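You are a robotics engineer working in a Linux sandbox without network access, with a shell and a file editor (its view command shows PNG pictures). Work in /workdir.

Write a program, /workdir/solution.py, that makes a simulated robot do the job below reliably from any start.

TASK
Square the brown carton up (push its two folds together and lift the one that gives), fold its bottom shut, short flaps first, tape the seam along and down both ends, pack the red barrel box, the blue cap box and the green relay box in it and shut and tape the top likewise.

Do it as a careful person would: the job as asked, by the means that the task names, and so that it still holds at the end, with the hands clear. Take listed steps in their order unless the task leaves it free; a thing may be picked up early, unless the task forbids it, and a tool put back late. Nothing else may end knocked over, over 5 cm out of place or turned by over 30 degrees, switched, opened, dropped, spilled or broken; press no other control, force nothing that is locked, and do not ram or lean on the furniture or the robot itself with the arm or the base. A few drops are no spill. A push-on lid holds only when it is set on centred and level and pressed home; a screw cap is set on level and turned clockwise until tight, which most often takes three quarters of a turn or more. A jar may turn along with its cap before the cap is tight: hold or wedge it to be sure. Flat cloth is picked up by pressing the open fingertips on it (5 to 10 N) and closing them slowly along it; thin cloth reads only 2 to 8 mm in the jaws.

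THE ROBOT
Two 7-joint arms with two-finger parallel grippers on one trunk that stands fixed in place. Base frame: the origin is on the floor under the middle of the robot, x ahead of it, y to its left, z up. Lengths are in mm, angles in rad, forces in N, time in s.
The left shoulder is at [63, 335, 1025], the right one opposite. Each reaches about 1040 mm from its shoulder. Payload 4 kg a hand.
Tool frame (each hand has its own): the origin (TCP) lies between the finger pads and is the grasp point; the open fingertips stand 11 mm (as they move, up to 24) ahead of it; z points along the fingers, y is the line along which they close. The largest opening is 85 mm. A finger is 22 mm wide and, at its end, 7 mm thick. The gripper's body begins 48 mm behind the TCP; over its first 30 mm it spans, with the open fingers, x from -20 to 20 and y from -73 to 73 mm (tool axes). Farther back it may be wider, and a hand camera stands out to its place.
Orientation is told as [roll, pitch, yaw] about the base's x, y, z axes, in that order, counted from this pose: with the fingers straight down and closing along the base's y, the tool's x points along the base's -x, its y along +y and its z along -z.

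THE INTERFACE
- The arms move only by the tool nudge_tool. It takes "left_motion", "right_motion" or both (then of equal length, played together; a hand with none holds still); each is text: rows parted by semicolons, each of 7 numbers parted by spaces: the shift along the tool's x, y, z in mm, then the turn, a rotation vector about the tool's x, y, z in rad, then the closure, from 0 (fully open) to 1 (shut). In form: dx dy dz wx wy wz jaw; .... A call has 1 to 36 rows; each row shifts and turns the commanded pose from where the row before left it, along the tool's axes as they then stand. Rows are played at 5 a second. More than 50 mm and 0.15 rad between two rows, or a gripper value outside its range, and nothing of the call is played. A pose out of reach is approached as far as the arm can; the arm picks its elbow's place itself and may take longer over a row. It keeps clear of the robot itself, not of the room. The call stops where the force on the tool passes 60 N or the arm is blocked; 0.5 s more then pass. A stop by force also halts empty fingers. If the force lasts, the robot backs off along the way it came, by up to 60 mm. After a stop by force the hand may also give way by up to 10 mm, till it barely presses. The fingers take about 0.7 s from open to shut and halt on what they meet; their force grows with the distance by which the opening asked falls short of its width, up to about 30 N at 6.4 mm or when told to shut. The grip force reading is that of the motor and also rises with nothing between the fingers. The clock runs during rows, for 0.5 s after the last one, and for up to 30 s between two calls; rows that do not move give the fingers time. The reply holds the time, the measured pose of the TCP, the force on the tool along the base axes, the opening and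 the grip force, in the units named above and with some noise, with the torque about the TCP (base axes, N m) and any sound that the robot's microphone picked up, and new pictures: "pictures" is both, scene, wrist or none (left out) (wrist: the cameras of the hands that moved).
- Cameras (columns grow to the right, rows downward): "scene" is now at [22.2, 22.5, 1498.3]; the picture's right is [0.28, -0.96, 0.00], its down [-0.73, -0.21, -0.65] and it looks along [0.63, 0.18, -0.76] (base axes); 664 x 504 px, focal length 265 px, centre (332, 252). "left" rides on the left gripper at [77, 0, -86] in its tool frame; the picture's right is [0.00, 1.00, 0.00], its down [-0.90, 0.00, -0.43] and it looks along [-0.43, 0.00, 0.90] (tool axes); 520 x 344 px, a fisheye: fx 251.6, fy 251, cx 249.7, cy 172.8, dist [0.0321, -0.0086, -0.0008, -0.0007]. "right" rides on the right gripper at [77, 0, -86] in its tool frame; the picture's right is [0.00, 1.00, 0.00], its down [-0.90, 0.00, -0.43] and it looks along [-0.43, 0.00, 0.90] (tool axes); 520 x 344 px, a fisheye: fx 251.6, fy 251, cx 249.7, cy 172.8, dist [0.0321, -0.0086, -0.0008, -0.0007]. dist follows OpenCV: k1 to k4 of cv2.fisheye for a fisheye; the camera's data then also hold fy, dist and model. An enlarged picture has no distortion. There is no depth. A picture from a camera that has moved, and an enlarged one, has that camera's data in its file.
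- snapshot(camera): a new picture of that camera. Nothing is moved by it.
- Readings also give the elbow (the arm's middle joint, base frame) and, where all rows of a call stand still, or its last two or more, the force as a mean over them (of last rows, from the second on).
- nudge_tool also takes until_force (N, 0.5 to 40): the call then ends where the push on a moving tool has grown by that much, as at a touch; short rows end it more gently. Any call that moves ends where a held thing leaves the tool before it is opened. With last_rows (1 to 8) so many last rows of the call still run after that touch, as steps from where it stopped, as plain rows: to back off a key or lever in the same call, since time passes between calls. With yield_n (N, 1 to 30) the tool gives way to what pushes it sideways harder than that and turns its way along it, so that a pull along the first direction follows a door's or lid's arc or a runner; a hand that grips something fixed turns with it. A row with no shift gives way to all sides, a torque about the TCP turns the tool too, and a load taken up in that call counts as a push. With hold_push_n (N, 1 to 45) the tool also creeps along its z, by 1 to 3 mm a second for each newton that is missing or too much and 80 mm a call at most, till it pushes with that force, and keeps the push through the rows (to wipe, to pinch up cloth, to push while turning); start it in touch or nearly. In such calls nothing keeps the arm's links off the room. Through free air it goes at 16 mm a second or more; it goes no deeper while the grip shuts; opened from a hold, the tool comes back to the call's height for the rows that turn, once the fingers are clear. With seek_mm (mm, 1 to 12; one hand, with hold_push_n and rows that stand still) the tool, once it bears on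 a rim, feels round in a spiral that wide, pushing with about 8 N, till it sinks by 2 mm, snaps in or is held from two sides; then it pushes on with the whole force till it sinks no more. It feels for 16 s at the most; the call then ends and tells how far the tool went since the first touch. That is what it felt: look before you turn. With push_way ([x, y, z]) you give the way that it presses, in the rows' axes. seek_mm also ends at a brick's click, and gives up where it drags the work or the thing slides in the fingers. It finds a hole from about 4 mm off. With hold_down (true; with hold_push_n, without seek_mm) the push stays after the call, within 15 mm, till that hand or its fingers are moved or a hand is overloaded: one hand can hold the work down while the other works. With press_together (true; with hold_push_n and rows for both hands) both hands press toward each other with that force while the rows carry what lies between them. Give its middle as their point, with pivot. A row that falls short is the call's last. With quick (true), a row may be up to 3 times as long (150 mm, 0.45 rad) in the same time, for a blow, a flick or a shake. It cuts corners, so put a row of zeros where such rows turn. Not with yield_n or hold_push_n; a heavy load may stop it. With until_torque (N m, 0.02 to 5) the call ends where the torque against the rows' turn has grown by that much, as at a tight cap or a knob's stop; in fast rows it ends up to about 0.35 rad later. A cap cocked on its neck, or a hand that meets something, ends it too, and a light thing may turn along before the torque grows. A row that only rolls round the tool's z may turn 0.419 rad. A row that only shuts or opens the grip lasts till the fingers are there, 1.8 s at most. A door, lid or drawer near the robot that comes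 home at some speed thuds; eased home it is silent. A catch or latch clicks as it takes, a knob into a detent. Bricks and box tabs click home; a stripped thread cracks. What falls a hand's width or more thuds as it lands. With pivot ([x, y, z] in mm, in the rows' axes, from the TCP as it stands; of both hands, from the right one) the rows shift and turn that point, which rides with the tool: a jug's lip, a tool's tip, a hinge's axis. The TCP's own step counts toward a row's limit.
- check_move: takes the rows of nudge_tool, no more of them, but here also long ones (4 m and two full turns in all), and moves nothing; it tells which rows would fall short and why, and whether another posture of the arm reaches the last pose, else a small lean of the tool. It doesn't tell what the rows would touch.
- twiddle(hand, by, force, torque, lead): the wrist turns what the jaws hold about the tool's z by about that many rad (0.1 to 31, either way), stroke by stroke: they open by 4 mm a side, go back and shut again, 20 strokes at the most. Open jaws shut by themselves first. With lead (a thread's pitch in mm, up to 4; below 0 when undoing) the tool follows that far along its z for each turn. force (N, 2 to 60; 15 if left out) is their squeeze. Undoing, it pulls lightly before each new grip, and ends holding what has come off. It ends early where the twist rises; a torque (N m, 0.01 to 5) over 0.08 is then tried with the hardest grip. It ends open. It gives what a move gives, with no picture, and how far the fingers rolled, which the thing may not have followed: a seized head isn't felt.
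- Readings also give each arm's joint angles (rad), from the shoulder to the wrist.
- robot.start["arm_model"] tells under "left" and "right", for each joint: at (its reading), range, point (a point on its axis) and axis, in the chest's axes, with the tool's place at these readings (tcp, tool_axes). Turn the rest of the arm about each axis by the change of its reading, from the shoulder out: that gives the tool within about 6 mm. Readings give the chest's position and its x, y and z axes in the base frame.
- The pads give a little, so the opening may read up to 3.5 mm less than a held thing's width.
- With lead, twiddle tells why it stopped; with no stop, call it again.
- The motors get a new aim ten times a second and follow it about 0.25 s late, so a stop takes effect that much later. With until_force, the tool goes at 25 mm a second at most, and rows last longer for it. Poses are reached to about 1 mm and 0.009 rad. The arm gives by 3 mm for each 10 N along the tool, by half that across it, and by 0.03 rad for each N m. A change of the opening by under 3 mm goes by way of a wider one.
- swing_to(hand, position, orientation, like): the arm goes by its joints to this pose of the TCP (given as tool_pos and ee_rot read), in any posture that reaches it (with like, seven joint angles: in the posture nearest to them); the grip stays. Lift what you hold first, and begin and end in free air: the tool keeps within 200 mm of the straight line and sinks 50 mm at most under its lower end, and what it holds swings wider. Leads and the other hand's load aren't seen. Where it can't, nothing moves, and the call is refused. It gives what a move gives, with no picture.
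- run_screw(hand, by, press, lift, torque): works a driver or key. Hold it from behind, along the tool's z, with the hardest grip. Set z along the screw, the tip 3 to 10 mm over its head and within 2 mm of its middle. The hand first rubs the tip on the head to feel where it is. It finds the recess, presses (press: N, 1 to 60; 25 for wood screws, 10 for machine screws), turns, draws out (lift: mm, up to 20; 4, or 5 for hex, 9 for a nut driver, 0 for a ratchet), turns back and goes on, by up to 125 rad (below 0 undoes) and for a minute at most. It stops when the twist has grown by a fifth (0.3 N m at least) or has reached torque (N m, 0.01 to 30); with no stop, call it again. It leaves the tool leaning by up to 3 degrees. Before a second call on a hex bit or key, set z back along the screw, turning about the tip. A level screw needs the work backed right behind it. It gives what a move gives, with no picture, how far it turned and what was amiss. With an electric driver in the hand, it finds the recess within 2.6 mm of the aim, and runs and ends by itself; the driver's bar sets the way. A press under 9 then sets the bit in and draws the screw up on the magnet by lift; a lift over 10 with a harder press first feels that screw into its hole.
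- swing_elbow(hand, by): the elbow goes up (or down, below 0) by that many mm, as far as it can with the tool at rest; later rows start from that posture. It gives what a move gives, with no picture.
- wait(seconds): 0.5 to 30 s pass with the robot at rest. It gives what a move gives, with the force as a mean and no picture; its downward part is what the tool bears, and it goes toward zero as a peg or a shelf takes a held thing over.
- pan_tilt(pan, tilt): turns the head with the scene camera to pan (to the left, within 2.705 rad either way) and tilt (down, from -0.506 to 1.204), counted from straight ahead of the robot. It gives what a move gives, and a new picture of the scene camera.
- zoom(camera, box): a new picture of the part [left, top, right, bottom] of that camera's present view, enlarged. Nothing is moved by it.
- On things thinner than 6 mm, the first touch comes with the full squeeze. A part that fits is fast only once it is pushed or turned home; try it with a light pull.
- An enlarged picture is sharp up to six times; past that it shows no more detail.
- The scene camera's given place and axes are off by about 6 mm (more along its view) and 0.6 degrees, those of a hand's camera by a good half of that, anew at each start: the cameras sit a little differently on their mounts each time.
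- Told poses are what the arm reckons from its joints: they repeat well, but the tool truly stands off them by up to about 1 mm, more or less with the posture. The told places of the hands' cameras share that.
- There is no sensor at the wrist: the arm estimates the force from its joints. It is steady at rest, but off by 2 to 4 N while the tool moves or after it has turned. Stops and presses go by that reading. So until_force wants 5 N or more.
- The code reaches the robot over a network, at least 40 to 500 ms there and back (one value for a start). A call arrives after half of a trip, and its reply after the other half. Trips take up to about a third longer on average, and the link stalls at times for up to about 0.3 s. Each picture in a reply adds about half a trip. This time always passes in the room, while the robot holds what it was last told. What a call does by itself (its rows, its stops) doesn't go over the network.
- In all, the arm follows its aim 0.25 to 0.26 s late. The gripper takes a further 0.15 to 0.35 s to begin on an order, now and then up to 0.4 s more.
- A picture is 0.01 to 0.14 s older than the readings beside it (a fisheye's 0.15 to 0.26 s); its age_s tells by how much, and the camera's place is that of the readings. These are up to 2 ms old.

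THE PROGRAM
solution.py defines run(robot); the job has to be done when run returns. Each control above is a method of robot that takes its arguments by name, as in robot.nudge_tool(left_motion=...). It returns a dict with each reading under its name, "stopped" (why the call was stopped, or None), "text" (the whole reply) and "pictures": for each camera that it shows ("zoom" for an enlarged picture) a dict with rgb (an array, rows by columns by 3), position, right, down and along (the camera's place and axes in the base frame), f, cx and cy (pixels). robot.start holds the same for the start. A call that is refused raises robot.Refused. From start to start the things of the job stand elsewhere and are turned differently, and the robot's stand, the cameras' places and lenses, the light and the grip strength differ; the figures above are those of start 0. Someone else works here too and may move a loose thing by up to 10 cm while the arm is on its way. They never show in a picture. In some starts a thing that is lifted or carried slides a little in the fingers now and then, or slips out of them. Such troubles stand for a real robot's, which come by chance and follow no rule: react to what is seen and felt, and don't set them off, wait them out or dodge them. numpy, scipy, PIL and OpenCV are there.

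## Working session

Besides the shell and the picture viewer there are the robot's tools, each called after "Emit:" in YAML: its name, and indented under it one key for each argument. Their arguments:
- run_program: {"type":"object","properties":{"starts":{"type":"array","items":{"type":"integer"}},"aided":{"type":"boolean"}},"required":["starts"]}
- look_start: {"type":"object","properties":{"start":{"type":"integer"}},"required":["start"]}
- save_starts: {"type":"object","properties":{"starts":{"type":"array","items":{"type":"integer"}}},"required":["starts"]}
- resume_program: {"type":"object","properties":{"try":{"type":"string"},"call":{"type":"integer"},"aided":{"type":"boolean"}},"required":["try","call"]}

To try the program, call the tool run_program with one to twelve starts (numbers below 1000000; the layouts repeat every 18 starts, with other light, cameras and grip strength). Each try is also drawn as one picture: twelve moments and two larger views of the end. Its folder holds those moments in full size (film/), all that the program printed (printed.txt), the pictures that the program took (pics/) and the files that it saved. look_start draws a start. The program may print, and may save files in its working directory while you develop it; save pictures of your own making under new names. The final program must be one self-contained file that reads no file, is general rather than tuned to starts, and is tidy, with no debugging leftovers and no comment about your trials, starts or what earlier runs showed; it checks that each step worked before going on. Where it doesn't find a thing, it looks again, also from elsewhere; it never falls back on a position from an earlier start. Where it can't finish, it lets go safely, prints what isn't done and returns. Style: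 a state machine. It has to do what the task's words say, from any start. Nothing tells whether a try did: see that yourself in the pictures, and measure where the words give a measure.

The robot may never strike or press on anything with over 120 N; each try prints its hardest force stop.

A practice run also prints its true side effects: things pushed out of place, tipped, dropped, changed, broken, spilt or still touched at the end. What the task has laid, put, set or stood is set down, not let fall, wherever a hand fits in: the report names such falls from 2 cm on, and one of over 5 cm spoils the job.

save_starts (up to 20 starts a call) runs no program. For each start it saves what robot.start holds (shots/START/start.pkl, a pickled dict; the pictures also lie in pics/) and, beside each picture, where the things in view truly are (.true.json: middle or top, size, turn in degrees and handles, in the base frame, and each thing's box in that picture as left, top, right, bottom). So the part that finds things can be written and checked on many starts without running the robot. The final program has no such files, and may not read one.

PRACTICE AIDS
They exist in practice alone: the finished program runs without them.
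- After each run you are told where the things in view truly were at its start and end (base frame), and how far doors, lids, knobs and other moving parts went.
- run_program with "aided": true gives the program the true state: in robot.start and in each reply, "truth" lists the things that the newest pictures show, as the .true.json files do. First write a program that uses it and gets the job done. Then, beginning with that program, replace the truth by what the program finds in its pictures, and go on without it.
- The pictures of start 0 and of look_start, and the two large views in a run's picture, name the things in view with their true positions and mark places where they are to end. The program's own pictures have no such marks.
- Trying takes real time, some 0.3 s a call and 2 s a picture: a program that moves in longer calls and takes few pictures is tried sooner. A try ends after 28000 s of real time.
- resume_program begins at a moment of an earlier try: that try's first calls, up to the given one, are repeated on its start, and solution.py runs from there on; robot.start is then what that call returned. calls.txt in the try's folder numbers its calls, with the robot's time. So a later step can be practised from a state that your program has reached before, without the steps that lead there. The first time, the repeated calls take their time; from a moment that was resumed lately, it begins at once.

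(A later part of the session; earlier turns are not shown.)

```bash
cd /workdir && ls -la . src dev && wc -l src/*.py dev/*.py && cat src/a_base.py src/b_rig.py
```

```text
.:
total 72
drwxr-xr-x  8 agent agent  4096 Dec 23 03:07 .
drwxr-xr-x 22 root  root   4096 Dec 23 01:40 ..
drwxr-xr-x  2 agent agent  4096 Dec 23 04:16 dev
drwxr-xr-x  2 agent agent  4096 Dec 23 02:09 pics
drwxr-xr-x 52 agent agent  4096 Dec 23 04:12 runs
drwxr-xr-x 20 agent agent  4096 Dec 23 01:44 shots
-rw-r--r--  1 agent agent 37007 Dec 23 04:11 solution.py
drwxr-xr-x  2 agent agent  4096 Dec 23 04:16 src
drwxr-xr-x  3 agent agent  4096 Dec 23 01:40 start0

dev:
total 124
drwxr-xr-x 2 agent agent  4096 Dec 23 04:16 .
drwxr-xr-x 8 agent agent  4096 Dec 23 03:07 ..
-rwxr-xr-x 1 agent agent   549 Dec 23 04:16 build.sh
-rw-r--r-- 1 agent agent   252 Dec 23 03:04 e1.py
-rw-r--r-- 1 agent agent  1496 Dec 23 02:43 e_tape.py
-rw-r--r-- 1 agent agent  2875 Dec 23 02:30 fake.py
-rw-r--r-- 1 agent agent  2923 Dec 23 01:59 kin.py
-rw-r--r-- 1 agent agent 11291 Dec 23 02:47 lib.py
-rw-r--r-- 1 agent agent   362 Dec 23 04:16 main.py
-rw-r--r-- 1 agent agent   773 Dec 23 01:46 mont.py
-rw-r--r-- 1 agent agent 18384 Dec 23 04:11 old_job.py
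-rwxr-xr-x 1 agent agent   308 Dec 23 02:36 show.sh
-rw-r--r-- 1 agent agent  5918 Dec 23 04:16 sim.py
-rw-r--r-- 1 agent agent  7188 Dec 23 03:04 steps.py
-rw-r--r-- 1 agent agent  3980 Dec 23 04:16 stub.py
-rw-r--r-- 1 agent agent   442 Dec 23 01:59 t1.py
-rw-r--r-- 1 agent agent  2714 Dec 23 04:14 t_fit.py
-rw-r--r-- 1 agent agent  1511 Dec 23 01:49 vis.py
-rw-r--r-- 1 agent agent   763 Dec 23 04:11 x_look.py
-rw-r--r-- 1 agent agent   806 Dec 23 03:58 x_tape.py

src:
total 64
drwxr-xr-x 2 agent agent  4096 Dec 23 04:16 .
drwxr-xr-x 8 agent agent  4096 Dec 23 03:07 ..
-rw-r--r-- 1 agent agent  2865 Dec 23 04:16 a_base.py
-rw-r--r-- 1 agent agent  9875 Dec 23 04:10 b_rig.py
-rw-r--r-- 1 agent agent  4410 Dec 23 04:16 c_model.py
-rw-r--r-- 1 agent agent 10757 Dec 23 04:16 d_eyes.py
-rw-r--r-- 1 agent agent 20085 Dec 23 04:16 e_job.py
   107 src/a_base.py
   220 src/b_rig.py
   101 src/c_model.py
   208 src/d_eyes.py
   394 src/e_job.py
     6 dev/e1.py
    22 dev/e_tape.py
    38 dev/fake.py
    53 dev/kin.py
   160 dev/lib.py
     8 dev/main.py
    13 dev/mont.py
   388 dev/old_job.py
    89 dev/sim.py
   112 dev/steps.py
    57 dev/stub.py
     9 dev/t1.py
    28 dev/t_fit.py
    24 dev/vis.py
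    13 dev/x_look.py
    16 dev/x_tape.py
  2066 total
"""Square a flat carton, tape its bottom, pack three boxes and tape its top.

The job is a state machine (class Job). Rig moves the arms, and Eyes finds
things by fitting their outlines to the pictures. Lengths are in mm and, but
for joint readings, angles are in degrees.
"""
import itertools
import re
from typing import NamedTuple

import cv2
import numpy as np
from scipy.optimize import least_squares, minimize
from scipy.spatial.transform import Rotation

HANDS = ('left', 'right')
SIDE = {'left': 1, 'right': -1}
TABLE = 740.0
SHUT = 1.0

# The carton, from the middle of its tube to the mid-planes of its panels.
HALF_LENGTH, HALF_WIDTH = 111.6, 76.6
SHORT_HINGE, LONG_HINGE = 44.0, 48.0
FOLD, SHORT_WALL = 110.0, 150.0
FLAP = 76.0
SKIN = 1.6
FLOOR = 7.2  # the height of the shut bottom, inside
CREASE_TIME = 12  # seconds for which a fold is held so that it takes a set

BOXES = {'red': (128, 45, 30), 'green': (76, 46, 33), 'blue': (86, 45, 36)}


def vec(*values):
    return np.array(values, float)


def sind(angle):
    return np.sin(np.radians(angle))


def cosd(angle):
    return np.cos(np.radians(angle))


def unit(v):
    return np.asarray(v, float) / np.linalg.norm(v)


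def wrap(angle, period=360):
    return (angle + period / 2) % period - period / 2


def turn(axis, angle):
    return Rotation.from_rotvec(np.radians(angle) * axis).as_matrix()


def blend(first, last, t):
    """The orientation that lies the fraction t of the way between two."""
    between = Rotation.from_matrix(last @ first.T).as_rotvec()
    return Rotation.from_rotvec(between * t).as_matrix() @ first


def axes(z, x):
    """The orientation with this z axis and its x axis nearest to x."""
    z = unit(z)
    x = unit(x - z * (x @ z))
    return np.column_stack([x, np.cross(z, x), z])


AHEAD, LEFT, UP = np.eye(3)
NEUTRAL = axes(-UP, -AHEAD)

# The tape gun, in axes that have x toward its roller and z up as it lies.
GUN_ROLLER = vec(141.5, -50.5, 0)
GUN_ROLL = vec(37, 7.5, 0)
GUN_GRIP = vec(-47, -17, 4)
GUN_HALF_WIDTH = 29.0
ROLLER_RADIUS, ROLL_RADIUS = 12.0, 55.0
GUN_HAND = turn(LEFT, 18) @ axes(-UP, AHEAD)
GUN_UPRIGHT = np.column_stack([-UP, AHEAD, -LEFT])


class Trouble(Exception):
    """A step did not work."""


class Pose(NamedTuple):
    """A hand's grasp point, orientation and closure."""
    p: np.ndarray
    R: np.ndarray
    jaw: float

    def moved(self, shift):
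        return self._replace(p=self.p + shift)

    def gripping(self, jaw):
        return self._replace(jaw=jaw)


def reach_of_tips(jaw):
    """How far the fingertips stand ahead of the grasp point."""
    return np.interp(jaw, (0, .18, .35, .6, 1), (11, 16.3, 20, 23, 24))


def tips_at(point, R, jaw, edge=0):
    """The pose with the fingertips, or their edge toward tool x, at a point."""
    return Pose(point - R @ vec(11 * edge, 0, reach_of_tips(jaw)), R, jaw)


class Arm:
    """The kinematics of one arm, to foresee the postures of a move."""

    UPPER, FORE, HAND = 421.0, 314.3, 309.5

    def __init__(self, hand, start):
        model, chest = start['arm_model'][hand], vec(*start['chest position'])
        self.side = SIDE[hand]
        self.at = np.array(model['at'])
        self.limits = np.array(model['range']).T
        self.points = np.array(model['point']) + chest
        self.axes = np.array([unit(a) for a in model['axis']])
        self.tcp = np.array(model['tcp']) + chest
        self.R = Rotation.from_matrix(np.array(model['tool_axes']).T).as_matrix()
        self.shoulder = chest + vec(60, 335 * self.side, 0)

    def forward(self, q):
        """The tool's place and orientation, and the joints' points and axes."""
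        steps = Rotation.from_rotvec(self.axes * (q - self.at)[:, None]).as_matrix()
        R, shift, points, directions = np.eye(3), np.zeros(3), [], []
        for point, axis, step in zip(self.points, self.axes, steps):
            points.append(R @ point + shift)
            directions.append(R @ axis)
            shift = shift + R @ (point - step @ point)
            R = R @ step
        return R @ self.tcp + shift, R @ self.R, np.array(points), np.array(directions)

    def follow(self, q, pose):
        """The joints after the least move to a pose; None if it is out of reach."""
        for _ in range(30):
            p, R, points, directions = self.forward(q)
            error = np.r_[(pose.p - p) / 300, Rotation.from_matrix(pose.R @ R.T).as_rotvec()]
            size = np.linalg.norm(error)
            if size < 1e-3:
                break
            J = np.vstack([np.cross(directions, p - points).T / 300, directions.T])
            step = np.linalg.solve(J @ J.T + 1e-3 * np.eye(6), error * min(1, .3 / size))
            q = np.clip(q + J.T @ step, *self.limits)
        return q if size < .02 else None

    def swivel(self, q):
        """How far the elbow leans outward from its highest place."""
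        points = self.forward(q)[2]
        along = unit(points[5] - points[1])
        up, elbow = unit(UP - along * along[2]), points[3] - points[1]
        return np.degrees(np.arctan2(self.side * np.cross(up, along) @ elbow, up @ elbow))

    def stretch(self, pose):
        """The distance from the shoulder to the wrist."""
        return np.linalg.norm(pose.p - self.HAND * pose.R[:, 2] - self.shoulder)

    def posture(self, pose, swivel=0):
        """The joints for a pose with the elbow leaning so far outward."""
        wrist = pose.p - self.HAND * pose.R[:, 2] - self.shoulder
        along, span = unit(wrist), np.clip(np.linalg.norm(wrist), 244, 733)
        foot = (self.UPPER ** 2 - self.FORE ** 2 + span ** 2) / (2 * span)
        out = turn(along, -self.side * swivel) @ unit(UP - along * along[2])
        elbow = foot * along + np.sqrt(self.UPPER ** 2 - foot ** 2) * out
        R, q = np.eye(3), []
        for link in (elbow, wrist - elbow):
            x, y, z = R.T @ unit(link)
            sign = 1 if q or x > 0 else -1
            q += [np.arctan2(sign * y, sign * x), sign * np.arccos(z)]
            R = R @ Rotation.from_euler('ZY', q[-2:]).as_matrix()
        q += list(Rotation.from_matrix(R.T @ pose.R @ turn(UP, 180)).as_euler('ZYZ'))
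        return np.array(q) * (-self.side, 1, self.side, 1, self.side, 1, self.side)


class Rig:
    """Moves the hands along paths given in the base frame."""

    ROWS = 36

    def __init__(self, robot):
        self.robot = robot
        self.reply = dict(robot.start)
        self.arms = {h: Arm(h, robot.start) for h in HANDS}
        self.aim = {h: self.measured(h, np.clip(1 - self.width(h) / 85, 0, 1)) for h in HANDS}
        self.held = {h: None for h in HANDS}  # the width of what a hand carries
        self.heard = []

    def call(self, control, **arguments):
        reply = getattr(self.robot, control)(**arguments)
        self.reply.update(reply)
        for line in reply['text'].splitlines():
            if line.startswith('heard:'):
                self.heard += line[6:].replace(',', ' ').split()
        return reply

    def measured(self, hand, jaw=None):
        R = Rotation.from_euler('xyz', self.reply[hand + '_ee_rot']).as_matrix() @ NEUTRAL
        return Pose(vec(*self.reply[hand + '_tool_pos']), R, self.aim[hand].jaw if jaw is None else jaw)

    def joints(self, hand):
        return vec(*self.reply[hand + '_joint angles'])

    def width(self, hand):
        return self.reply[hand + '_width']

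    def force(self, hand):
        return vec(*self.reply[hand + '_wrist_force'])

    def lag(self, hand):
        """How far the hand stands from where it was sent."""
        return self.measured(hand).p - self.aim[hand].p

    def wait(self, seconds):
        self.call('wait', seconds=seconds)

    def within_reach(self, hand, pose):
        """The pose, drawn toward the shoulder as far as is needed."""
        arm = self.arms[hand]
        while arm.stretch(pose) > 722:
            pose = pose.moved(2 * unit((arm.shoulder - pose.p) * (1, 1, 0)))
        return pose

    def swing(self, hand, pose, swivel=0):
        """Go by the joints through free air, and end with the elbow high."""
        arm, pose = self.arms[hand], self.within_reach(hand, pose)
        orientation = Rotation.from_matrix(pose.R @ NEUTRAL).as_euler('xyz')
        reply = self.call('swing_to', hand=hand, position=pose.p.tolist(),
                          orientation=orientation.tolist(),
                          like=arm.posture(pose, swivel).tolist())
        if reply['stopped']:
            self.aim = {h: self.measured(h) for h in HANDS}
            raise Trouble(reply['stopped'])
        self.aim[hand] = pose.gripping(self.aim[hand].jaw)
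        if pose.jaw != self.aim[hand].jaw:
            self.go(hand, pose)

    def go(self, hand, *poses, **options):
        return self.move({hand: poses}, **options)

    def both(self, path_of, **options):
        """Move the hands together, each along path_of(hand)."""
        return self.move({h: path_of(h) for h in HANDS}, **options)

    def move(self, paths, step=30, touch=None):
        """Pass through the poses at step mm a row; True if a touch ended the move."""
        rows = self.subdivide(paths, step)
        options = {} if touch is None else {'until_force': touch}
        while any(rows.values()):
            count, lift = self.foresee(rows)
            motions = {h + '_motion': self.text(self.aim[h], r[:count]) for h, r in rows.items()}
            stopped = self.call('nudge_tool', **motions, **options)['stopped']
            if stopped:
                count = self.row_of(stopped)
                self.aim = {h: self.measured(h, rows[h][count - 1].jaw if h in rows else None)
                            for h in HANDS}
                self.check_loads()
                if 'left the tool' not in stopped:
                    if touch is None:
                        raise Trouble(stopped)
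                    return True
                # Fingertips that only pressed on something have come off it.
                rows = self.subdivide({h: r[count - 1:] for h, r in rows.items()}, step + 1)
                continue
            self.aim.update({h: r[count - 1] for h, r in rows.items()})
            self.check_loads()
            rows = {h: r[count:] for h, r in rows.items()}
            for hand in lift:
                self.call('swing_elbow', hand=hand, by=150)
        for hand in paths:
            if np.linalg.norm(self.lag(hand)) > 12 + np.linalg.norm(self.force(hand)):
                raise Trouble(f'the {hand} hand fell short of its pose')
        return False

    def check_loads(self):
        for hand, width in self.held.items():
            if width is not None and self.width(hand) < width / 2:
                self.held[hand] = None
                raise Trouble(f'the load slipped out of the {hand} hand')

    def subdivide(self, paths, step):
        """Cut paths of equal length into rows short enough to be played."""
        rows, last = {h: [] for h in paths}, dict(self.aim)
        for poses in zip(*paths.values()):
            goal = dict(zip(paths, poses))
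            count = 1 + int(max(
                max(np.linalg.norm(b.p - last[h].p) / step,
                    Rotation.from_matrix(last[h].R.T @ b.R).magnitude() / .14)
                for h, b in goal.items()))
            for h, b in goal.items():
                a = last[h]
                rows[h] += [Pose(a.p + (b.p - a.p) * t, blend(a.R, b.R, t), b.jaw)
                            for t in np.arange(1, count + 1) / count]
            last = goal
        return rows

    def foresee(self, rows):
        """How many rows to play now, and which elbows to raise after them."""
        count, lift = self.ROWS, []
        for hand, poses in rows.items():
            arm, q = self.arms[hand], self.joints(hand)
            count, most = min(count, len(poses)), 60 if hand == 'right' and self.held[hand] else 15
            for k, pose in enumerate(poses[:count]):
                q = arm.follow(q, pose)
                if q is None and k == 0:
                    raise Trouble(f'a pose is out of reach of the {hand} arm')
                if k > 0 and (q is None or arm.swivel(q) > most):
                    count, lift = k, [hand]
                    break
        return count, lift

    @staticmethod
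    def text(last, poses):
        rows = []
        for pose in poses:
            shift = last.R.T @ (pose.p - last.p)
            twist = Rotation.from_matrix(last.R.T @ pose.R).as_rotvec()
            rows.append(' '.join(f'{v:.5f}' for v in (*shift, *twist, pose.jaw)))
            last = pose
        return ';'.join(rows)

    @staticmethod
    def row_of(stopped):
        found = re.search(r'row (\d+)', stopped)
        return int(found.group(1)) if found else 1
```

```bash
cd /workdir && cat src/c_model.py src/d_eyes.py
```

```text
def corners(xs, ys, zs):
    return np.array(list(itertools.product(xs, ys, zs)), float)


class Carton(NamedTuple):
    """Where the carton is and what shape it has."""
    stance: str  # lying, inverted (bottom up), on end or upright
    place: np.ndarray  # the middle of the side that it rests on
    yaw: float  # the direction of its long walls
    shear: float = 0  # how far the tube is from square
    short: float = 0  # how far the upper short flaps are folded
    long: float = 0  # how far the upper long flaps are folded

    colour = 'brown'

    def heading(self):
        """How far it is turned from facing the robot, ready to be tumbled."""
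        return self.yaw - 90 * (self.stance == 'lying')

    def extent(self):
        """Its half sizes ahead, to the left and downward, ready to be tumbled."""
        length, width, tube = HALF_LENGTH + SKIN, HALF_WIDTH + SKIN, LONG_HINGE + FLAP
        return vec(*{'lying': (tube, length, width),
                     'inverted': (length, width, tube),
                     'on end': (LONG_HINGE + SKIN, width, length),
                     'upright': (length, width, LONG_HINGE + SKIN)}[self.stance])

    def frame(self):
        return turn(UP, self.yaw)

    def across(self):
        return vec(sind(self.shear), cosd(self.shear), 0)

    def point(self, x, y, z):
        """A point given along, across and up from the middle of the tube."""
        return self.place + self.frame() @ vec(x, y, z + self.extent()[2])

    def toward(self, other, t):
        return Carton(self.stance, *(a + (b - a) * t for a, b in zip(self[1:], other[1:])))

    def solids(self, eye):
        if self.stance == 'lying':
            wall = corners((1 - FOLD, FOLD - 1), (1 - LONG_HINGE - FLAP, LONG_HINGE + FLAP - 1), (1, 6))
            parts = [np.vstack([wall, wall + SHORT_WALL * vec(-sind(self.shear), 0, cosd(self.shear))])]
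        elif self.stance == 'on end':
            ahead, left, down = self.extent()
            parts = [corners((-ahead, LONG_HINGE + FLAP - 2), (-left, left), (0, 2 * down))]
        else:
            along, across = (HALF_LENGTH + SKIN) * AHEAD, (HALF_WIDTH + SKIN) * self.across()
            middle = self.extent()[2]
            parts = [corners((-1, 1), (-1, 1), (0, middle + LONG_HINGE)) @ (along, across, UP)]
            for out, edge, hinge, angle in ((along, across, SHORT_HINGE, self.short),
                                            (across, along, LONG_HINGE, self.long)):
                for wall in (out, -out):
                    flap = UP * cosd(angle) - unit(wall) * sind(angle)
                    parts.append(corners((-.98, .98), (0, FLAP), (1,))
                                 @ (edge, flap, wall + UP * (middle + hinge)))
        return [self.place + part @ self.frame().T for part in parts]


class Box(NamedTuple):
    """One of the boxes to be packed."""
    colour: str
    place: np.ndarray  # the middle of the side that it rests on
    yaw: float
    roll: float = 0  # about its length, from lying label up

    def size(self):
        """Its length, width and height as it lies."""
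        return np.abs(turn(AHEAD, self.roll) @ BOXES[self.colour])

    def solids(self, eye):
        """Its coloured faces that are in view: the sides and a band of the label."""
        R = turn(UP, self.yaw) @ turn(AHEAD, self.roll)
        centre, both = self.place + UP * self.size()[2] / 2, (-.5, .5)
        faces = [(UP, corners(both, (.08, .5), (.5,))), (-UP, corners(both, both, (-.5,)))]
        for side in both:
            faces += [(side * AHEAD, corners((side,), both, both)), (side * LEFT, corners(both, (side,), both))]
        faces = [(R @ normal, centre + face * BOXES[self.colour] @ R.T) for normal, face in faces]
        return [face for normal, face in faces if normal @ (eye - face[0]) > 0]


class Gun(NamedTuple):
    """The tape gun, lying on its side."""
    place: np.ndarray
    yaw: float
    roll: float = 0

    colour = 'orange and red'

    def frame(self):
        return turn(UP, self.yaw) @ turn(AHEAD, self.roll)

    def point(self, offset):
        return self.place + GUN_HALF_WIDTH * UP + offset @ self.frame().T

    def solids(self, eye):
        roll = [(ROLL_RADIUS * cosd(a), ROLL_RADIUS * sind(a), z) for a in range(0, 360, 15) for z in (-24, 24)]
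        return [self.point(GUN_ROLL + roll), self.point(corners((-151, -30), (-26, -8), (-13, 13)))]


class View:
    """A picture of the scene camera."""

    # Middle and half width of the hue, and the least saturation.
    COLOURS = {'brown': (32, 18, .2), 'orange and red': (15, 30, .53), 'tape': (32, 18, .54),
               'red': (0, 16, .35), 'green': (130, 45, .3), 'blue': (222, 25, .55)}

    def __init__(self, picture, white, offset):
        self.rgb = cv2.GaussianBlur(np.float32(picture['rgb'] / white), (0, 0), .8)
        self.f, self.centre = picture['f'], vec(picture['cx'], picture['cy']) - .5
        self.told = vec(*picture['position']), np.array([picture[k] for k in ('right', 'down', 'along')])
        self.correct(offset)
        self.clear = np.ones(self.rgb.shape[:2], np.uint8)  # where no arm is in the way

    def correct(self, offset):
        """Shift and turn the camera from its told place."""
        position, R = self.told
        self.eye, self.R = position + offset[:3] @ R, turn(offset[3:], 1) @ R

    def project(self, points):
        local = (points - self.eye) @ self.R.T
        return self.centre + self.f * local[..., :2] / np.maximum(local[..., 2:], 50)

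    def lift(self, pixel, z):
        """The point at the height z that a pixel shows."""
        ray = np.r_[(pixel - self.centre) / self.f, 1] @ self.R
        return self.eye + ray * (z - self.eye[2]) / min(ray[2], -.05)

    def scale(self, point):
        """Pixels to the millimetre."""
        return self.f / max((point - self.eye) @ self.R[2], 50)

    def sample(self, image, points):
        pixels = np.float32(self.project(points))
        return cv2.remap(image, pixels[..., 0], pixels[..., 1], cv2.INTER_LINEAR)

    def draw(self, solids):
        canvas = np.zeros_like(self.clear)
        for solid in solids:
            cv2.fillConvexPoly(canvas, cv2.convexHull(np.int32(self.project(solid) * 16)), 1, shift=4)
        return canvas

    def mask(self, colour):
        middle, half, least = self.COLOURS[colour]
        hue, saturation, value = cv2.split(cv2.cvtColor(self.rgb, cv2.COLOR_RGB2HSV))
        return ((np.abs(wrap(hue - middle)) < half) & (saturation > least) & (value > .06)) * self.clear

    def centred(self, thing, pixel):
        """The thing, slid over the table until it shows around a pixel."""
        middle = np.mean([solid.mean(axis=0) for solid in thing.solids(self.eye)], axis=0)
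        return thing._replace(place=thing.place + self.lift(pixel, middle[2]) - middle)

    def fit(self, guesses, free=()):
        """The thing whose outline covers its colour best, and the share that does not fit.

        The place, the yaw and the fields named in free are varied from the best guesses.
        """
        scale = self.scale(guesses[0].place)
        mask = cv2.morphologyEx(self.mask(guesses[0].colour), cv2.MORPH_CLOSE, disc(3 * scale))
        signed = np.float32(2 * mask - 1.) * self.clear
        evidence = cv2.GaussianBlur(signed, (0, 0), max(1, 1.5 * scale))

        def varied(thing, steps):
            turned = {name: getattr(thing, name) + step for name, step in zip(('yaw', *free), steps[2:])}
            return thing._replace(place=thing.place + vec(*steps[:2], 0), **turned)

        def loss(thing):
            return -np.vdot(evidence, np.float32(self.draw(thing.solids(self.eye)))) / scale ** 2

        def refined(thing):
            for size in (12, -3):
                simplex = size * np.eye(len(free) + 4)[:, 1:]
                thing = varied(thing, minimize(
                    lambda steps: loss(varied(thing, steps)) + np.linalg.norm(steps), simplex[0],
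                    method='Nelder-Mead', options={'initial_simplex': simplex, 'xatol': .3, 'fatol': 20}).x)
            return thing

        best = min(map(refined, sorted(guesses, key=loss)[:4]), key=loss)
        inside = self.draw(best.solids(self.eye))
        around = cv2.dilate(inside, disc(10 * scale)) - inside
        wrong = np.sum(inside * (signed < 0)) + np.sum(around * (signed > 0))
        return best, wrong / max(np.sum(inside * self.clear), 1)


def disc(radius):
    return cv2.getStructuringElement(cv2.MORPH_ELLIPSE, (2 * round(radius) + 1,) * 2)


class Eyes:
    """Finds things on the table with the scene camera."""

    HEAD = ((0, .9), (.45, .95), (-.45, .95))
    WORST_FIT = .22
    # The fingers, body and camera of a hand, in the tool's axes.
    HAND = (corners((-15, 15), (-58, 58), (-30, 27)), corners((-26, 26), (-77, 77), (-100, -20)),
            corners((-62, 62), (-47, 47), (-135, -60)), corners((30, 105), (-40, 40), (-135, -72)))

    def __init__(self, rig):
        self.rig = rig
        self.offset = np.zeros(6)  # of the camera on its mount
        self.scene = self.white = None
        self.known = {}

    def turn_head(self, pan, tilt):
        picture = self.rig.call('pan_tilt', pan=pan, tilt=tilt)['pictures']['scene']
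        level = picture['rgb'].min(axis=2)
        self.white = np.median(picture['rgb'][level >= np.percentile(level, 85)], axis=0)
        self.scene = picture

    def zoom(self, points, margin):
        """An enlarged view of these points and so many millimetres around them."""
        scene = View(self.scene, self.white, self.offset)
        size, pixels = vec(*scene.clear.shape[::-1]), scene.project(points)
        low, high = pixels.min(axis=0), pixels.max(axis=0)
        half = size / 2 * np.clip(max((high - low + 2 * margin * scene.scale(points[0])) / size), 1 / 6, 1)
        middle = np.clip((low + high) / 2, half, size - half)
        reply = self.rig.call('zoom', camera='scene', box=np.r_[middle - half, middle + half].tolist())
        return View(reply['pictures']['zoom'], self.white, self.offset)

    def screened(self, view, thing):
        """The view, less the arms and the large things that may hide this one."""
        solids = [solid for other in self.known.values() if other.colour != thing.colour
                  for solid in other.solids(view.eye)]
        hidden = cv2.dilate(view.draw(solids), disc(2))
        for hand, arm in self.rig.arms.items():
            p, R, joints, _ = arm.forward(self.rig.joints(hand))
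            hidden |= view.draw([p + part @ R.T for part in self.HAND])
            chain = [joints[1], joints[3], joints[5], p - 150 * R[:, 2]]
            for point in np.vstack(np.linspace(chain[:-1], chain[1:], 12)):
                cv2.circle(hidden, np.int32(view.project(point)).tolist(), round(56 * view.scale(point)), 1, -1)
        view.clear = 1 - hidden
        return view

    def measure(self, guesses, free=()):
        """The best fit near the guesses, and how poor it is."""
        points = np.vstack([solid for guess in guesses for solid in guess.solids(vec(*self.scene['position']))])
        return self.screened(self.zoom(points, 35), guesses[0]).fit(guesses, free)

    def search(self, guesses, free):
        """The best fit anywhere on the table, turned any way, and how poor it is."""
        view = self.screened(View(self.scene, self.white, self.offset), guesses[0])
        mask = cv2.morphologyEx(view.mask(guesses[0].colour), cv2.MORPH_CLOSE, disc(5))
        _, _, stats, middles = cv2.connectedComponentsWithStats(mask)
        patches = [middles[k] for k in 1 + np.argsort(-stats[1:, cv2.CC_STAT_AREA])
                   if np.all(np.abs(view.lift(middles[k], TABLE + 30)[:2] - (550, 0)) < (400, 620))]
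        turns = range(-75, 91, 15) if isinstance(guesses[0], Carton) else range(-165, 181, 15)
        fits = [view.fit([view.centred(guess._replace(yaw=guess.yaw + angle), patch)
                          for guess in guesses for angle in turns], free) for patch in patches[:3]]
        return self.measure([min(fits, key=lambda fit: fit[1])[0]], free) if fits else (None, 1)

    def find(self, *guesses, free=()):
        """Look for a thing where it should be, then all over the table from several sides."""
        thing, misfit = self.measure(guesses, free)
        for head in self.HEAD:
            if misfit < self.WORST_FIT * (.6 if head == self.HEAD[0] else 1):
                break
            self.turn_head(*head)
            thing, misfit = min((thing, misfit), self.search(guesses, free), key=lambda fit: fit[1])
            if head != self.HEAD[0]:
                self.turn_head(*self.HEAD[0])
        if misfit >= self.WORST_FIT:
            raise Trouble(f'the {guesses[0].colour} {type(guesses[0]).__name__.lower()} is not to be seen')
        if not isinstance(thing, Box):
            self.known[thing.colour] = thing
        return thing

    def confirm(self, thing):
        """Make sure that nobody has moved a thing while the hands came near."""
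        seen, misfit = self.measure([thing])
        if misfit > self.WORST_FIT or np.linalg.norm(seen.place - thing.place) > 6 or abs(seen.yaw - thing.yaw) > 6:
            raise Trouble(f'the {type(thing).__name__.lower()} has moved')

    def table_edge(self):
        """How far ahead the table begins: the sharpest step from dark to bright."""
        view, xs = View(self.scene, self.white, self.offset), np.arange(200., 600.)
        grid = corners(xs, np.arange(-400, 401, 10), (TABLE,)).reshape(len(xs), -1, 3)
        level = np.log(view.sample(view.rgb, grid).max(axis=2) + .05)
        return xs[4 + np.argmax(np.median(level[8:] - level[:-8], axis=1))]

    def sight_tips(self, hand):
        """A view of the shut fingertips against the carton, their place and their pixel."""
        pose = self.rig.measured(hand)
        tip = pose.p + reach_of_tips(SHUT) * pose.R[:, 2]
        view = self.zoom(tip[None], 60)
        pixel, scale = view.project(tip), view.scale(tip)
        fingers = corners((-10.5, 10.5), (-6, 6), (-40, -1)), corners((-7, 7), (-12.5, 12.5), (-60, -5))
        low, high = np.int32(pixel - vec(22, 16) * scale), np.int32(pixel + vec(22, 16) * scale)
        pattern = view.draw([tip + part @ pose.R.T for part in fingers])[low[1]:high[1], low[0]:high[0]]
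        error, _, found, _ = cv2.minMaxLoc(cv2.matchTemplate(1 - view.mask('brown'), pattern, cv2.TM_SQDIFF))
        if error < .1 * pattern.size and np.linalg.norm(found - low) < 45 * scale:
            return view, tip, pixel + found - low
        return None

    def calibrate(self, sightings):
        """Find how the camera sits on its mount from where it shows the fingertips."""
        if len(sightings) < 4:
            raise Trouble('the fingertips are not to be seen')

        def residuals(offset):
            errors = [offset / (6, 6, 9, .6, .6, .6)]
            for view, tip, pixel in sightings:
                view.correct(offset)
                errors.append((view.project(tip) - pixel) / view.scale(tip) / .7)
            return np.concatenate(errors)

        self.offset = least_squares(residuals, self.offset, loss='soft_l1', f_scale=2).x
```

```bash
cd /workdir && cat src/e_job.py
```

```text
def squeeze_pose(hand, centre, frame, half, roll, slant=48):
    """Both fingertips on the wall that lies half from the centre, on the hand's side."""
    inward, back = -SIDE[hand] * LEFT, turn(LEFT, roll - (centre[0] - 510) / 9) @ UP
    R = frame @ axes(inward * cosd(slant) - back * sind(slant), -back)
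    return tips_at(centre - frame @ inward * half, R, .18, edge=-1)


def on_flap(carton, kind, hand, angle, gap=0):
    """Shut fingertips on the outside of the upper flap on the hand's side."""
    if kind == 'short':
        hinge, lean, radius = vec(HALF_LENGTH, 0, SHORT_HINGE), .06, 48
    else:
        hinge = vec(0, HALF_WIDTH, LONG_HINGE)
        lean, radius = np.interp(angle, (0, 60), (.2, .58)), np.interp(angle, (45, 90), (57, 45))
    inward = -unit(hinge * (1, 1, 0))
    R = axes(inward * lean - UP, -inward)
    along, normal = UP * cosd(angle) + inward * sind(angle), UP * sind(angle) - inward * cosd(angle)
    tip = hinge + radius * along + (SKIN + 11 * abs(normal @ R[:, 0]) + gap) * normal
    mirror = turn(UP, 0 if hand == 'left' else 180)
    return tips_at(carton.point(*mirror @ tip), carton.frame() @ mirror @ R, SHUT)


def gun_pose(roller, gun):
    """The hand that holds the gun so turned with its roller at this place."""
    return Pose(roller + gun @ (GUN_GRIP - GUN_ROLLER), gun @ GUN_HAND, SHUT)


class Job:
    """The state machine: each state does one step, checks it and names the next."""

    def __init__(self, robot):
        self.rig = Rig(robot)
        self.eyes = Eyes(self.rig)
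        self.carton = self.gun = self.turning_spot = self.taping_spot = None
        self.packed = []

    def run(self, state):
        failures = 0
        while state and failures < 3:
            try:
                self.eyes.state(self, state)
                state = state()
                failures = 0
            except (Trouble, self.rig.robot.Refused) as trouble:
                print(f'{state.__name__}: {trouble}')
                failures += 1
                if state.__name__ in ('tape', 'lay_gun_down'):
                    return

    def park(self, *hands):
        """Take the hands up and out of the camera's view."""
        rig = self.rig
        for hand in hands or HANDS:
            aim, home = rig.aim[hand], Pose(vec(430, 350 * SIDE[hand], TABLE + 350), axes(-UP, AHEAD), .5)
            if aim.p[2] < TABLE + 220:
                rig.go(hand, rig.within_reach(hand, aim.moved(UP * (TABLE + 240 - aim.p[2]))))
            if np.linalg.norm(aim.p - home.p) > 10:
                rig.swing(hand, home)

    def look(self, *free):
        """Find the carton anew, with the hands out of the way."""
        self.park()
        self.carton = self.eyes.find(self.carton, free=free)
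        return self.carton

    def hover(self, pose_of):
        """Bring both hands over the carton, and see that it is still there."""
        for hand in HANDS:
            self.rig.swing(hand, pose_of(hand).moved(60 * UP))
        self.rig.both(lambda h: [self.rig.within_reach(h, pose_of(h))])
        self.eyes.confirm(self.carton)

    def survey(self):
        """Find the carton and the gun, calibrate the camera and choose where to work."""
        rig, eyes = self.rig, self.eyes
        self.park()
        eyes.turn_head(*eyes.HEAD[0])
        self.carton = Carton('lying', vec(550, 0, TABLE), 90, shear=88)
        flat, sightings = self.look(), []
        for across, height in ((-50, 60), (55, 60), (-45, 260)):
            for hand in HANDS:
                behind = flat.place + flat.frame() @ vec(120 * SIDE[hand] - 75, across, 0)
                ray = eyes.scene['position'] - behind
                rig.swing(hand, tips_at(behind + ray * height / ray[2], axes(-UP, AHEAD), SHUT))
            sightings += filter(None, map(eyes.sight_tips, HANDS))
        eyes.calibrate(sightings)
        self.park()
        self.gun = eyes.find(Gun(vec(550, -400, TABLE), 0))
        front, right = eyes.table_edge() + 128, self.gun.place[1]
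        self.turning_spot = vec(max(front, 508), right + 378, TABLE)
        self.taping_spot = vec(front, max(right + 285, -85), TABLE)
        return self.lay_out

    def lay_out(self):
        """Slide the flat carton to where both hands have room at its folds."""
        rig, flat = self.rig, self.look()
        goal = flat._replace(place=self.turning_spot, yaw=90)
        if np.linalg.norm(flat.place - goal.place) < 10 and abs(flat.yaw - goal.yaw) < 3:
            return self.square

        def pose(hand, t, height):
            carton = flat.toward(goal, t)
            tip = carton.place + carton.frame() @ vec(150 * SIDE[hand] - 75, 0, height - SIDE[hand])
            return tips_at(tip, carton.frame() @ axes(-UP, SIDE[hand] * AHEAD), .35)

        self.hover(lambda h: pose(h, 0, 50))
        rig.both(lambda h: [pose(h, 0, 4)], step=6)
        rig.both(lambda h: [pose(h, t, 4) for t in np.linspace(0, 1, 6)], step=12)
        return self.lay_out

    def square(self):
        """Push the folds together, lift the one that gives, and stand the tube bottom up."""
        rig, flat = self.rig, self.look('shear')
        place, frame, opened = flat.place, turn(UP, flat.heading()), 90 - flat.shear
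        opened = opened if opened > 10 else 2

        def at_fold(hand, angle, push=0):
            if hand == 'right':
                tip = vec(-12, push - FOLD - SHORT_WALL * cosd(angle) - 2 * SKIN * sind(angle),
                          SHORT_WALL * sind(angle) - 4.2 - np.clip(angle - 40, 0, 22))
                return tips_at(place + frame @ tip, frame @ axes(-UP, -LEFT), .35, edge=-1)
            lean = np.interp(angle, (45, 60, 75, 88), (0, 5, 15, 28))
            tip = vec(0, FOLD + 2 * SKIN * sind(angle) - push, 1 + 22 * sind(lean))
            return tips_at(place + frame @ tip, frame @ turn(AHEAD, -lean) @ axes(-UP, LEFT), .35, edge=-1)

        def at_wall(hand, height, gap, *slope):
            return squeeze_pose(hand, place + (HALF_WIDTH + height) * UP, frame, HALF_LENGTH + SKIN + gap, *slope)

        def at_left_wall(angle, gap=1):
            return at_wall('left', -48, 0, -45).moved(frame @ turn(AHEAD, 90 - angle) @ vec(0, gap, 48))

        self.hover(lambda h: at_fold(h, opened, -10).moved(50 * UP))
        rig.both(lambda h: [at_fold(h, opened, -10)], step=12)
        if opened == 2:
            rig.both(lambda h: [at_fold(h, 2, 20).moved(-1.5 * UP)], step=5)
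        arc = ((6, 20), (12, 16), (20, 10), (30, 5), (45, 2), (60, 0), (75, 0), (88, 0))
        rig.both(lambda h: [at_fold(h, *point) for point in arc if point[0] > opened], step=8)
        if self.eyes.measure([flat._replace(shear=2)])[1] > self.eyes.WORST_FIT:
            rig.both(lambda h: [at_fold(h, angle, -5) for angle, _ in arc[::-1]], step=8)
            raise Trouble('the carton has not opened')
        rig.wait(CREASE_TIME)
        # Half open, the tube stands by itself while the left hand moves up its wall.
        rig.both(lambda h: [at_fold(h, angle) for angle in (75, 60, 46)], step=8)
        rig.go('left', at_fold('left', 46, -8).moved(15 * UP), at_fold('left', 46, -8).moved(170 * UP))
        rig.swing('left', at_left_wall(46, 30).moved(130 * UP))
        rig.go('left', at_left_wall(46, 30), at_left_wall(46), step=12)
        angles = (53, 60, 68, 75, 82, 88)
        rig.move({'left': [at_left_wall(a) for a in angles], 'right': [at_fold('right', a) for a in angles]}, step=8)
        rig.go('right', at_wall('right', 35, 1, 12, 70), at_wall('right', 10, 1, 0), at_wall('right', 0, 0, -45), step=10)
        self.tumble(flat, Carton('inverted', self.turning_spot, 90, shear=25), -45)
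        return self.true_up

    def tumble(self, first, last, roll):
        """Squeeze the carton between the hands, give it a quarter turn and set it down."""
        rig, half = self.rig, first.extent()[1]

        def pose(hand, t, lift, gap):
            frame = turn(UP, first.heading() * (1 - t))
            height = first.extent() @ vec(sind(90 * t), 0, cosd(90 * t))
            centre = first.place + (last.place - first.place) * t + UP * (height + lift)
            return squeeze_pose(hand, centre, frame, half + gap, roll * (1 - 2 * t))

        rig.both(lambda h: [pose(h, 0, 0, -6)], step=5)
        if rig.lag('left')[1] - rig.lag('right')[1] < 5:
            raise Trouble('the carton is not between the hands')
        rig.both(lambda h: [pose(h, t, 12, -6) for t in np.linspace(0, 1, 16)], step=15)
        self.eyes.note('turned')
        self.carton = last
        rig.both(lambda h: [pose(h, 1, -2, -6)], step=3)
        rig.both(lambda h: [pose(h, 1, 0, 25)], step=5)
        rig.both(lambda h: [squeeze_pose(h, last.place + 230 * UP, np.eye(3), half + 60, 0)])

    def true_up(self):
        """Pinch both short flaps and shear the tube past square, so that it stays square."""
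        rig, seen = self.rig, self.look('shear')
        goal = Carton('inverted', self.turning_spot, 90)
        if abs(seen.shear) < 4 and abs(seen.yaw - goal.yaw) < 10:
            return self.fold_short
        past = goal._replace(yaw=70, shear=-46) if seen.shear > 0 else goal._replace(shear=-2 * seen.shear)

        def pose(hand, carton, height, jaw):
            across, lean = -carton.frame() @ carton.across(), 25 if hand == 'left' else 0
            point = carton.point(SIDE[hand] * HALF_LENGTH, 0, SHORT_HINGE + 62 + height)
            return Pose(point, axes(across * sind(lean) - UP * cosd(lean), across), jaw)

        self.steer(pose, past, goal)
        return self.true_up

    def steer(self, pose, *goals):
        """Pinch a flap with each hand and lead the carton over the table through the goals."""
        rig, first = self.rig, self.carton
        self.hover(lambda h: pose(h, first, 45, .25))
        rig.both(lambda h: [pose(h, first, 0, .25)], step=15)
        rig.both(lambda h: [pose(h, first, 0, SHUT)])
        if not all(1.5 < rig.width(hand) < 9 for hand in HANDS):
            raise Trouble('a hand has missed its flap')
        for last in goals:
            rig.both(lambda h: [pose(h, first.toward(last, t), 2, SHUT) for t in np.linspace(0, 1, 13)], step=15)
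            first = self.carton = last
            if last is not goals[-1]:
                rig.wait(CREASE_TIME)
        rig.both(lambda h: [pose(h, last, 0, SHUT), pose(h, last, 0, .5)])
        rig.both(lambda h: [rig.within_reach(h, pose(h, last, height, .5)) for height in (45, 90)])

    def fold_short(self):
        """Fold the short flaps well past shut, so that they spring back no higher than level."""
        rig, carton = self.rig, self.look('shear')
        end = 130 if self.packed else 153
        self.hover(lambda h: on_flap(carton, 'short', h, 0, 20).moved(50 * UP))
        rig.both(lambda h: [on_flap(carton, 'short', h, 0, 20)])
        rig.both(lambda h: [on_flap(carton, 'short', h, a) for a in np.linspace(0, end, 14)], step=12)
        self.release_flaps('short', end)
        return self.turn_to_tape

    def release_flaps(self, kind, angle):
        """Let two folded flaps take a set, let them go, and see that they stay folded."""
        rig, carton = self.rig, self.carton
        self.eyes.note('folded')
        rig.wait(CREASE_TIME)
        rig.both(lambda h: [on_flap(carton, kind, h, a) for a in np.linspace(angle, angle / 2, 7)])
        rig.both(lambda h: [rig.aim[h].moved(80 * UP)])
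        self.carton = carton._replace(**{kind: .6 * angle})
        self.park()
        if getattr(self.eyes.find(self.carton, carton, free=(kind,)), kind) < 35:
            self.carton = carton
            raise Trouble(f'the {kind} flaps are not folded')

    def turn_by_flaps(self, yaw):
        """Turn the carton on the table by its long flaps, and bring it to the taping spot."""
        def pose(hand, carton, height, jaw):
            point = carton.point(70 * SIDE[hand], HALF_WIDTH * SIDE[hand], LONG_HINGE + 62 + height)
            return Pose(point, carton.frame() @ axes(-UP, AHEAD), jaw)

        self.steer(pose, self.look('shear')._replace(place=self.taping_spot, yaw=yaw))

    def turn_to_tape(self):
        """Turn the seam the way in which the right arm reaches both of its ends."""
        self.turn_by_flaps(((495 if self.packed else 515) - self.taping_spot[0]) / 5.8)
        return self.fold_long

    def fold_long(self):
        rig, carton = self.rig, self.look('shear')

        def pose(hand, angle, gap=0):
            return on_flap(carton, 'long', hand, angle, gap)

        self.hover(lambda h: pose(h, 0, 20).moved(50 * UP))
        rig.go('right', pose('right', 0, 20))
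        if self.packed:
            # Over the boxes the short flaps take too little set, and would jam the long ones.
            # The left hand holds them down, and the carton still, until one long flap lies on them.
            tip = carton.place + carton.frame() @ vec(0, 26, FLOOR + self.packed[-1].size()[2] - 8)
            hold = tips_at(tip, carton.frame() @ axes(-UP, LEFT), .75)
            rig.go('left', pose('left', 0, 20).moved(65 * UP), hold.moved(180 * UP), hold.moved(70 * UP))
            rig.go('left', hold, step=6)
            rig.go('right', *(pose('right', a) for a in np.linspace(0, 60, 9)), step=4)
            self.eyes.note('begun')
            rig.go('left', hold.moved(180 * UP), pose('left', 0, 20).moved(65 * UP), step=15)
            rig.go('right', *(pose('right', a, (60 - a) / 4) for a in np.linspace(60, 90, 5)), step=12)
        rig.go('left', pose('left', 0, 20))
        hands = HANDS[:1] if self.packed else HANDS
        if rig.move({h: [pose(h, a, -a / 18) for a in np.linspace(0, 90, 12)] for h in hands}, step=5, touch=28):
            raise Trouble('the long flaps jam')
        self.release_flaps('long', 90)
        return self.take_gun

    def gun_raising(self):
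        """The hand's way from the lying to the upright gun; the roller rests on the table."""
        first, last = self.gun.point(GUN_ROLLER), vec(min(self.gun.place[0], 540), -265, 0)
        path = []
        for t in np.linspace(0, 1, 21):
            gun = blend(self.gun.frame(), turn(UP, -15) @ GUN_UPRIGHT, t)
            roller = first + (last - first) * t
            roller[2] = (TABLE - 1 + 27 * gun[2, 2] + ROLLER_RADIUS * np.sqrt(1 - min(1, gun[2, 2] ** 2))
                         + 150 * max(0, t - .7) + 3 * (t == 0))
            path.append(gun_pose(roller, gun))
        return path

    def take_gun(self):
        rig = self.rig
        self.look('shear', 'long')
        self.gun = self.eyes.find(self.gun)
        path = self.gun_raising()
        grasp = path[0].gripping(.4)
        rig.swing('right', grasp.moved(140 * UP), swivel=30)
        rig.go('right', grasp.moved(60 * UP))
        self.eyes.confirm(self.gun)
        rig.go('right', grasp, step=15)
        rig.go('right', path[0])
        rig.held['right'] = 22
        rig.go('right', *path, step=12)
        return self.tape

    def tape(self):
        rig = self.rig
        carton = self.carton
        frame = carton.frame()
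        wall = HALF_LENGTH + SKIN + ROLLER_RADIUS

        def top(x, y, z):
            return carton.point(x, y, LONG_HINGE + SKIN + z)

        def roll(x, z, lean, y=0):
            return gun_pose(top(x, y, z), frame @ turn(LEFT, lean) @ GUN_UPRIGHT)

        both_flaps = tips_at(top(-85, 0, -10), frame @ axes(vec(.35, 0, -1), AHEAD), .3, edge=-1)
        far_half = tips_at(top(75, 20, -10), axes(vec(-.12, -.5, -.85), frame @ AHEAD), SHUT)
        self.eyes.confirm(carton)
        rig.swing('left', both_flaps.moved(140 * UP))
        rig.go('left', both_flaps.moved(70 * UP))
        rig.go('left', both_flaps, step=8)
        rig.go('right', roll(50, 50, 0, -170), roll(wall, 45, 10), roll(wall + 12, 10, 20), roll(wall + 5, -42, 45), step=15)
        rig.go('right', roll(wall - 8, -45, 45), step=4)
        self.eyes.note('far')
        rig.go('right', roll(wall - 13, 2, 45), step=4)
        self.eyes.note('far top')
        rig.go('right', roll(wall + 2, 0, 40), roll(wall + 2, 12, 15), roll(118, 18, 0), roll(103, 18, -8), step=6)
        rig.go('right', roll(103, 6, -8), roll(10, 6, -8), step=6)
        rig.go('right', roll(10, 11, -8))
        rig.go('left', both_flaps.moved(40 * UP), both_flaps.moved(frame @ vec(0, 90, 50)), far_half.moved(frame @ vec(-100, 70, 50)), step=15)
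        rig.go('right', roll(10, 6, -8), roll(-60, 6, -8), step=6)
        rig.go('left', far_half.moved(frame @ vec(0, 40, 45)), far_half.moved(20 * UP), far_half, step=12)
        rig.go('right', roll(-104, 6, -8), step=6)
        self.eyes.note('near top')
        rig.go('right', roll(-106, 17, -8), roll(-120, 15, -50), roll(-wall - 4, 5, -72), roll(-wall - 4, -6, -72), step=6)
        rig.go('right', roll(9 - wall, -13, -72), roll(13 - wall, -41, -72), step=4)
        self.eyes.note('near')
        rig.heard.clear()
        for lean in (-50, -45, -41, -37, -33):
            rig.go('right', roll(6 - wall, -42, lean))
            if 'snap' in rig.heard:
                break
        self.eyes.note(f'cut {lean}')
        rig.go('right', roll(-wall - 30, -42, lean), roll(-wall, 40, -20, -140), step=15)
        rig.go('left', far_half.moved(100 * UP), step=15)
        return self.lay_gun_down

    def lay_gun_down(self):
        rig, path = self.rig, self.gun_raising()[::-1]
        rig.go('right', *path, step=12)
        rig.held['right'] = None
        rig.go('right', path[-1].gripping(.4))
        self.look()
        return None if self.packed else self.turn_over

    def turn_over(self):
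        """Give the carton a quarter turn toward standing on its taped bottom."""
        rig, first = self.rig, self.look()
        frame, (_, half, height) = turn(UP, first.heading()), first.extent()
        self.hover(lambda h: squeeze_pose(h, first.place + 170 * UP, frame, half + 60, 0))
        rig.both(lambda h: [squeeze_pose(h, first.place + height * UP, frame, half + gap, 45) for gap in (45, 15)])
        self.tumble(first, Carton('on end' if first.stance == 'inverted' else 'upright', self.turning_spot, 0), 45)
        return self.turn_to_pack if self.carton.stance == 'upright' else self.turn_over

    def turn_to_pack(self):
        self.turn_by_flaps(90)
        return self.pack

    def pack(self):
        """Set the nearest box in the carton: the first on the right, the next on the left, the last between."""
        rig, carton = self.rig, self.look('shear')
        boxes = [self.eyes.find(Box(colour, vec(550, 280, TABLE), 0)) for colour in BOXES
                 if colour not in [box.colour for box in self.packed]]
        box, side = min(boxes, key=lambda box: box.place[0]), (-1, 1, 0)[len(self.packed)]
        hand = turn(LEFT, -10) @ axes(-UP, AHEAD)
        grasp = Pose(box.place + 30 * UP, turn(UP, 25 + wrap(box.yaw - 25, 180)) @ hand, .2)
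        rig.swing('left', grasp.moved(140 * UP))
        rig.go('left', grasp.moved(50 * UP))
        self.eyes.confirm(box)
        rig.go('left', grasp, step=10)
        grasp = grasp.gripping(SHUT)
        rig.go('left', grasp)
        rig.held['left'] = box.size()[1]
        frame = turn(UP, carton.yaw - 90)

        def inside(y, z, jaw):
            return Pose(carton.place + frame @ vec(0, y * side, FLOOR + 30 + z), frame @ hand, jaw)

        rig.go('left', grasp.moved(60 * UP), inside(0, 185, SHUT).moved(220 * LEFT), inside(0, 185, SHUT), step=20)
        rig.go('left', inside(30, 120, SHUT), inside(36, 8, SHUT), step=10)
        rig.go('left', inside(36, -2, SHUT), step=3)
        rig.held['left'] = None
        rig.go('left', inside(36, -1, .33))
        self.packed.append(box)
        rig.go('left', inside(36, 35, .33), inside(0, 45, .33), step=10)
        if len(self.packed) == 2:
            rig.go('left', inside(0, 45, .95))
            rig.go('left', inside(0, 4, .95), step=6)
            rig.go('left', *(inside(0, reach_of_tips(jaw) - 20, jaw) for jaw in np.linspace(.8, 0, 9)))
            rig.go('left', inside(0, 0, .33))
        rig.go('left', inside(0, 200, .33), step=20)
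        return self.fold_short if len(self.packed) == len(BOXES) else self.pack
```

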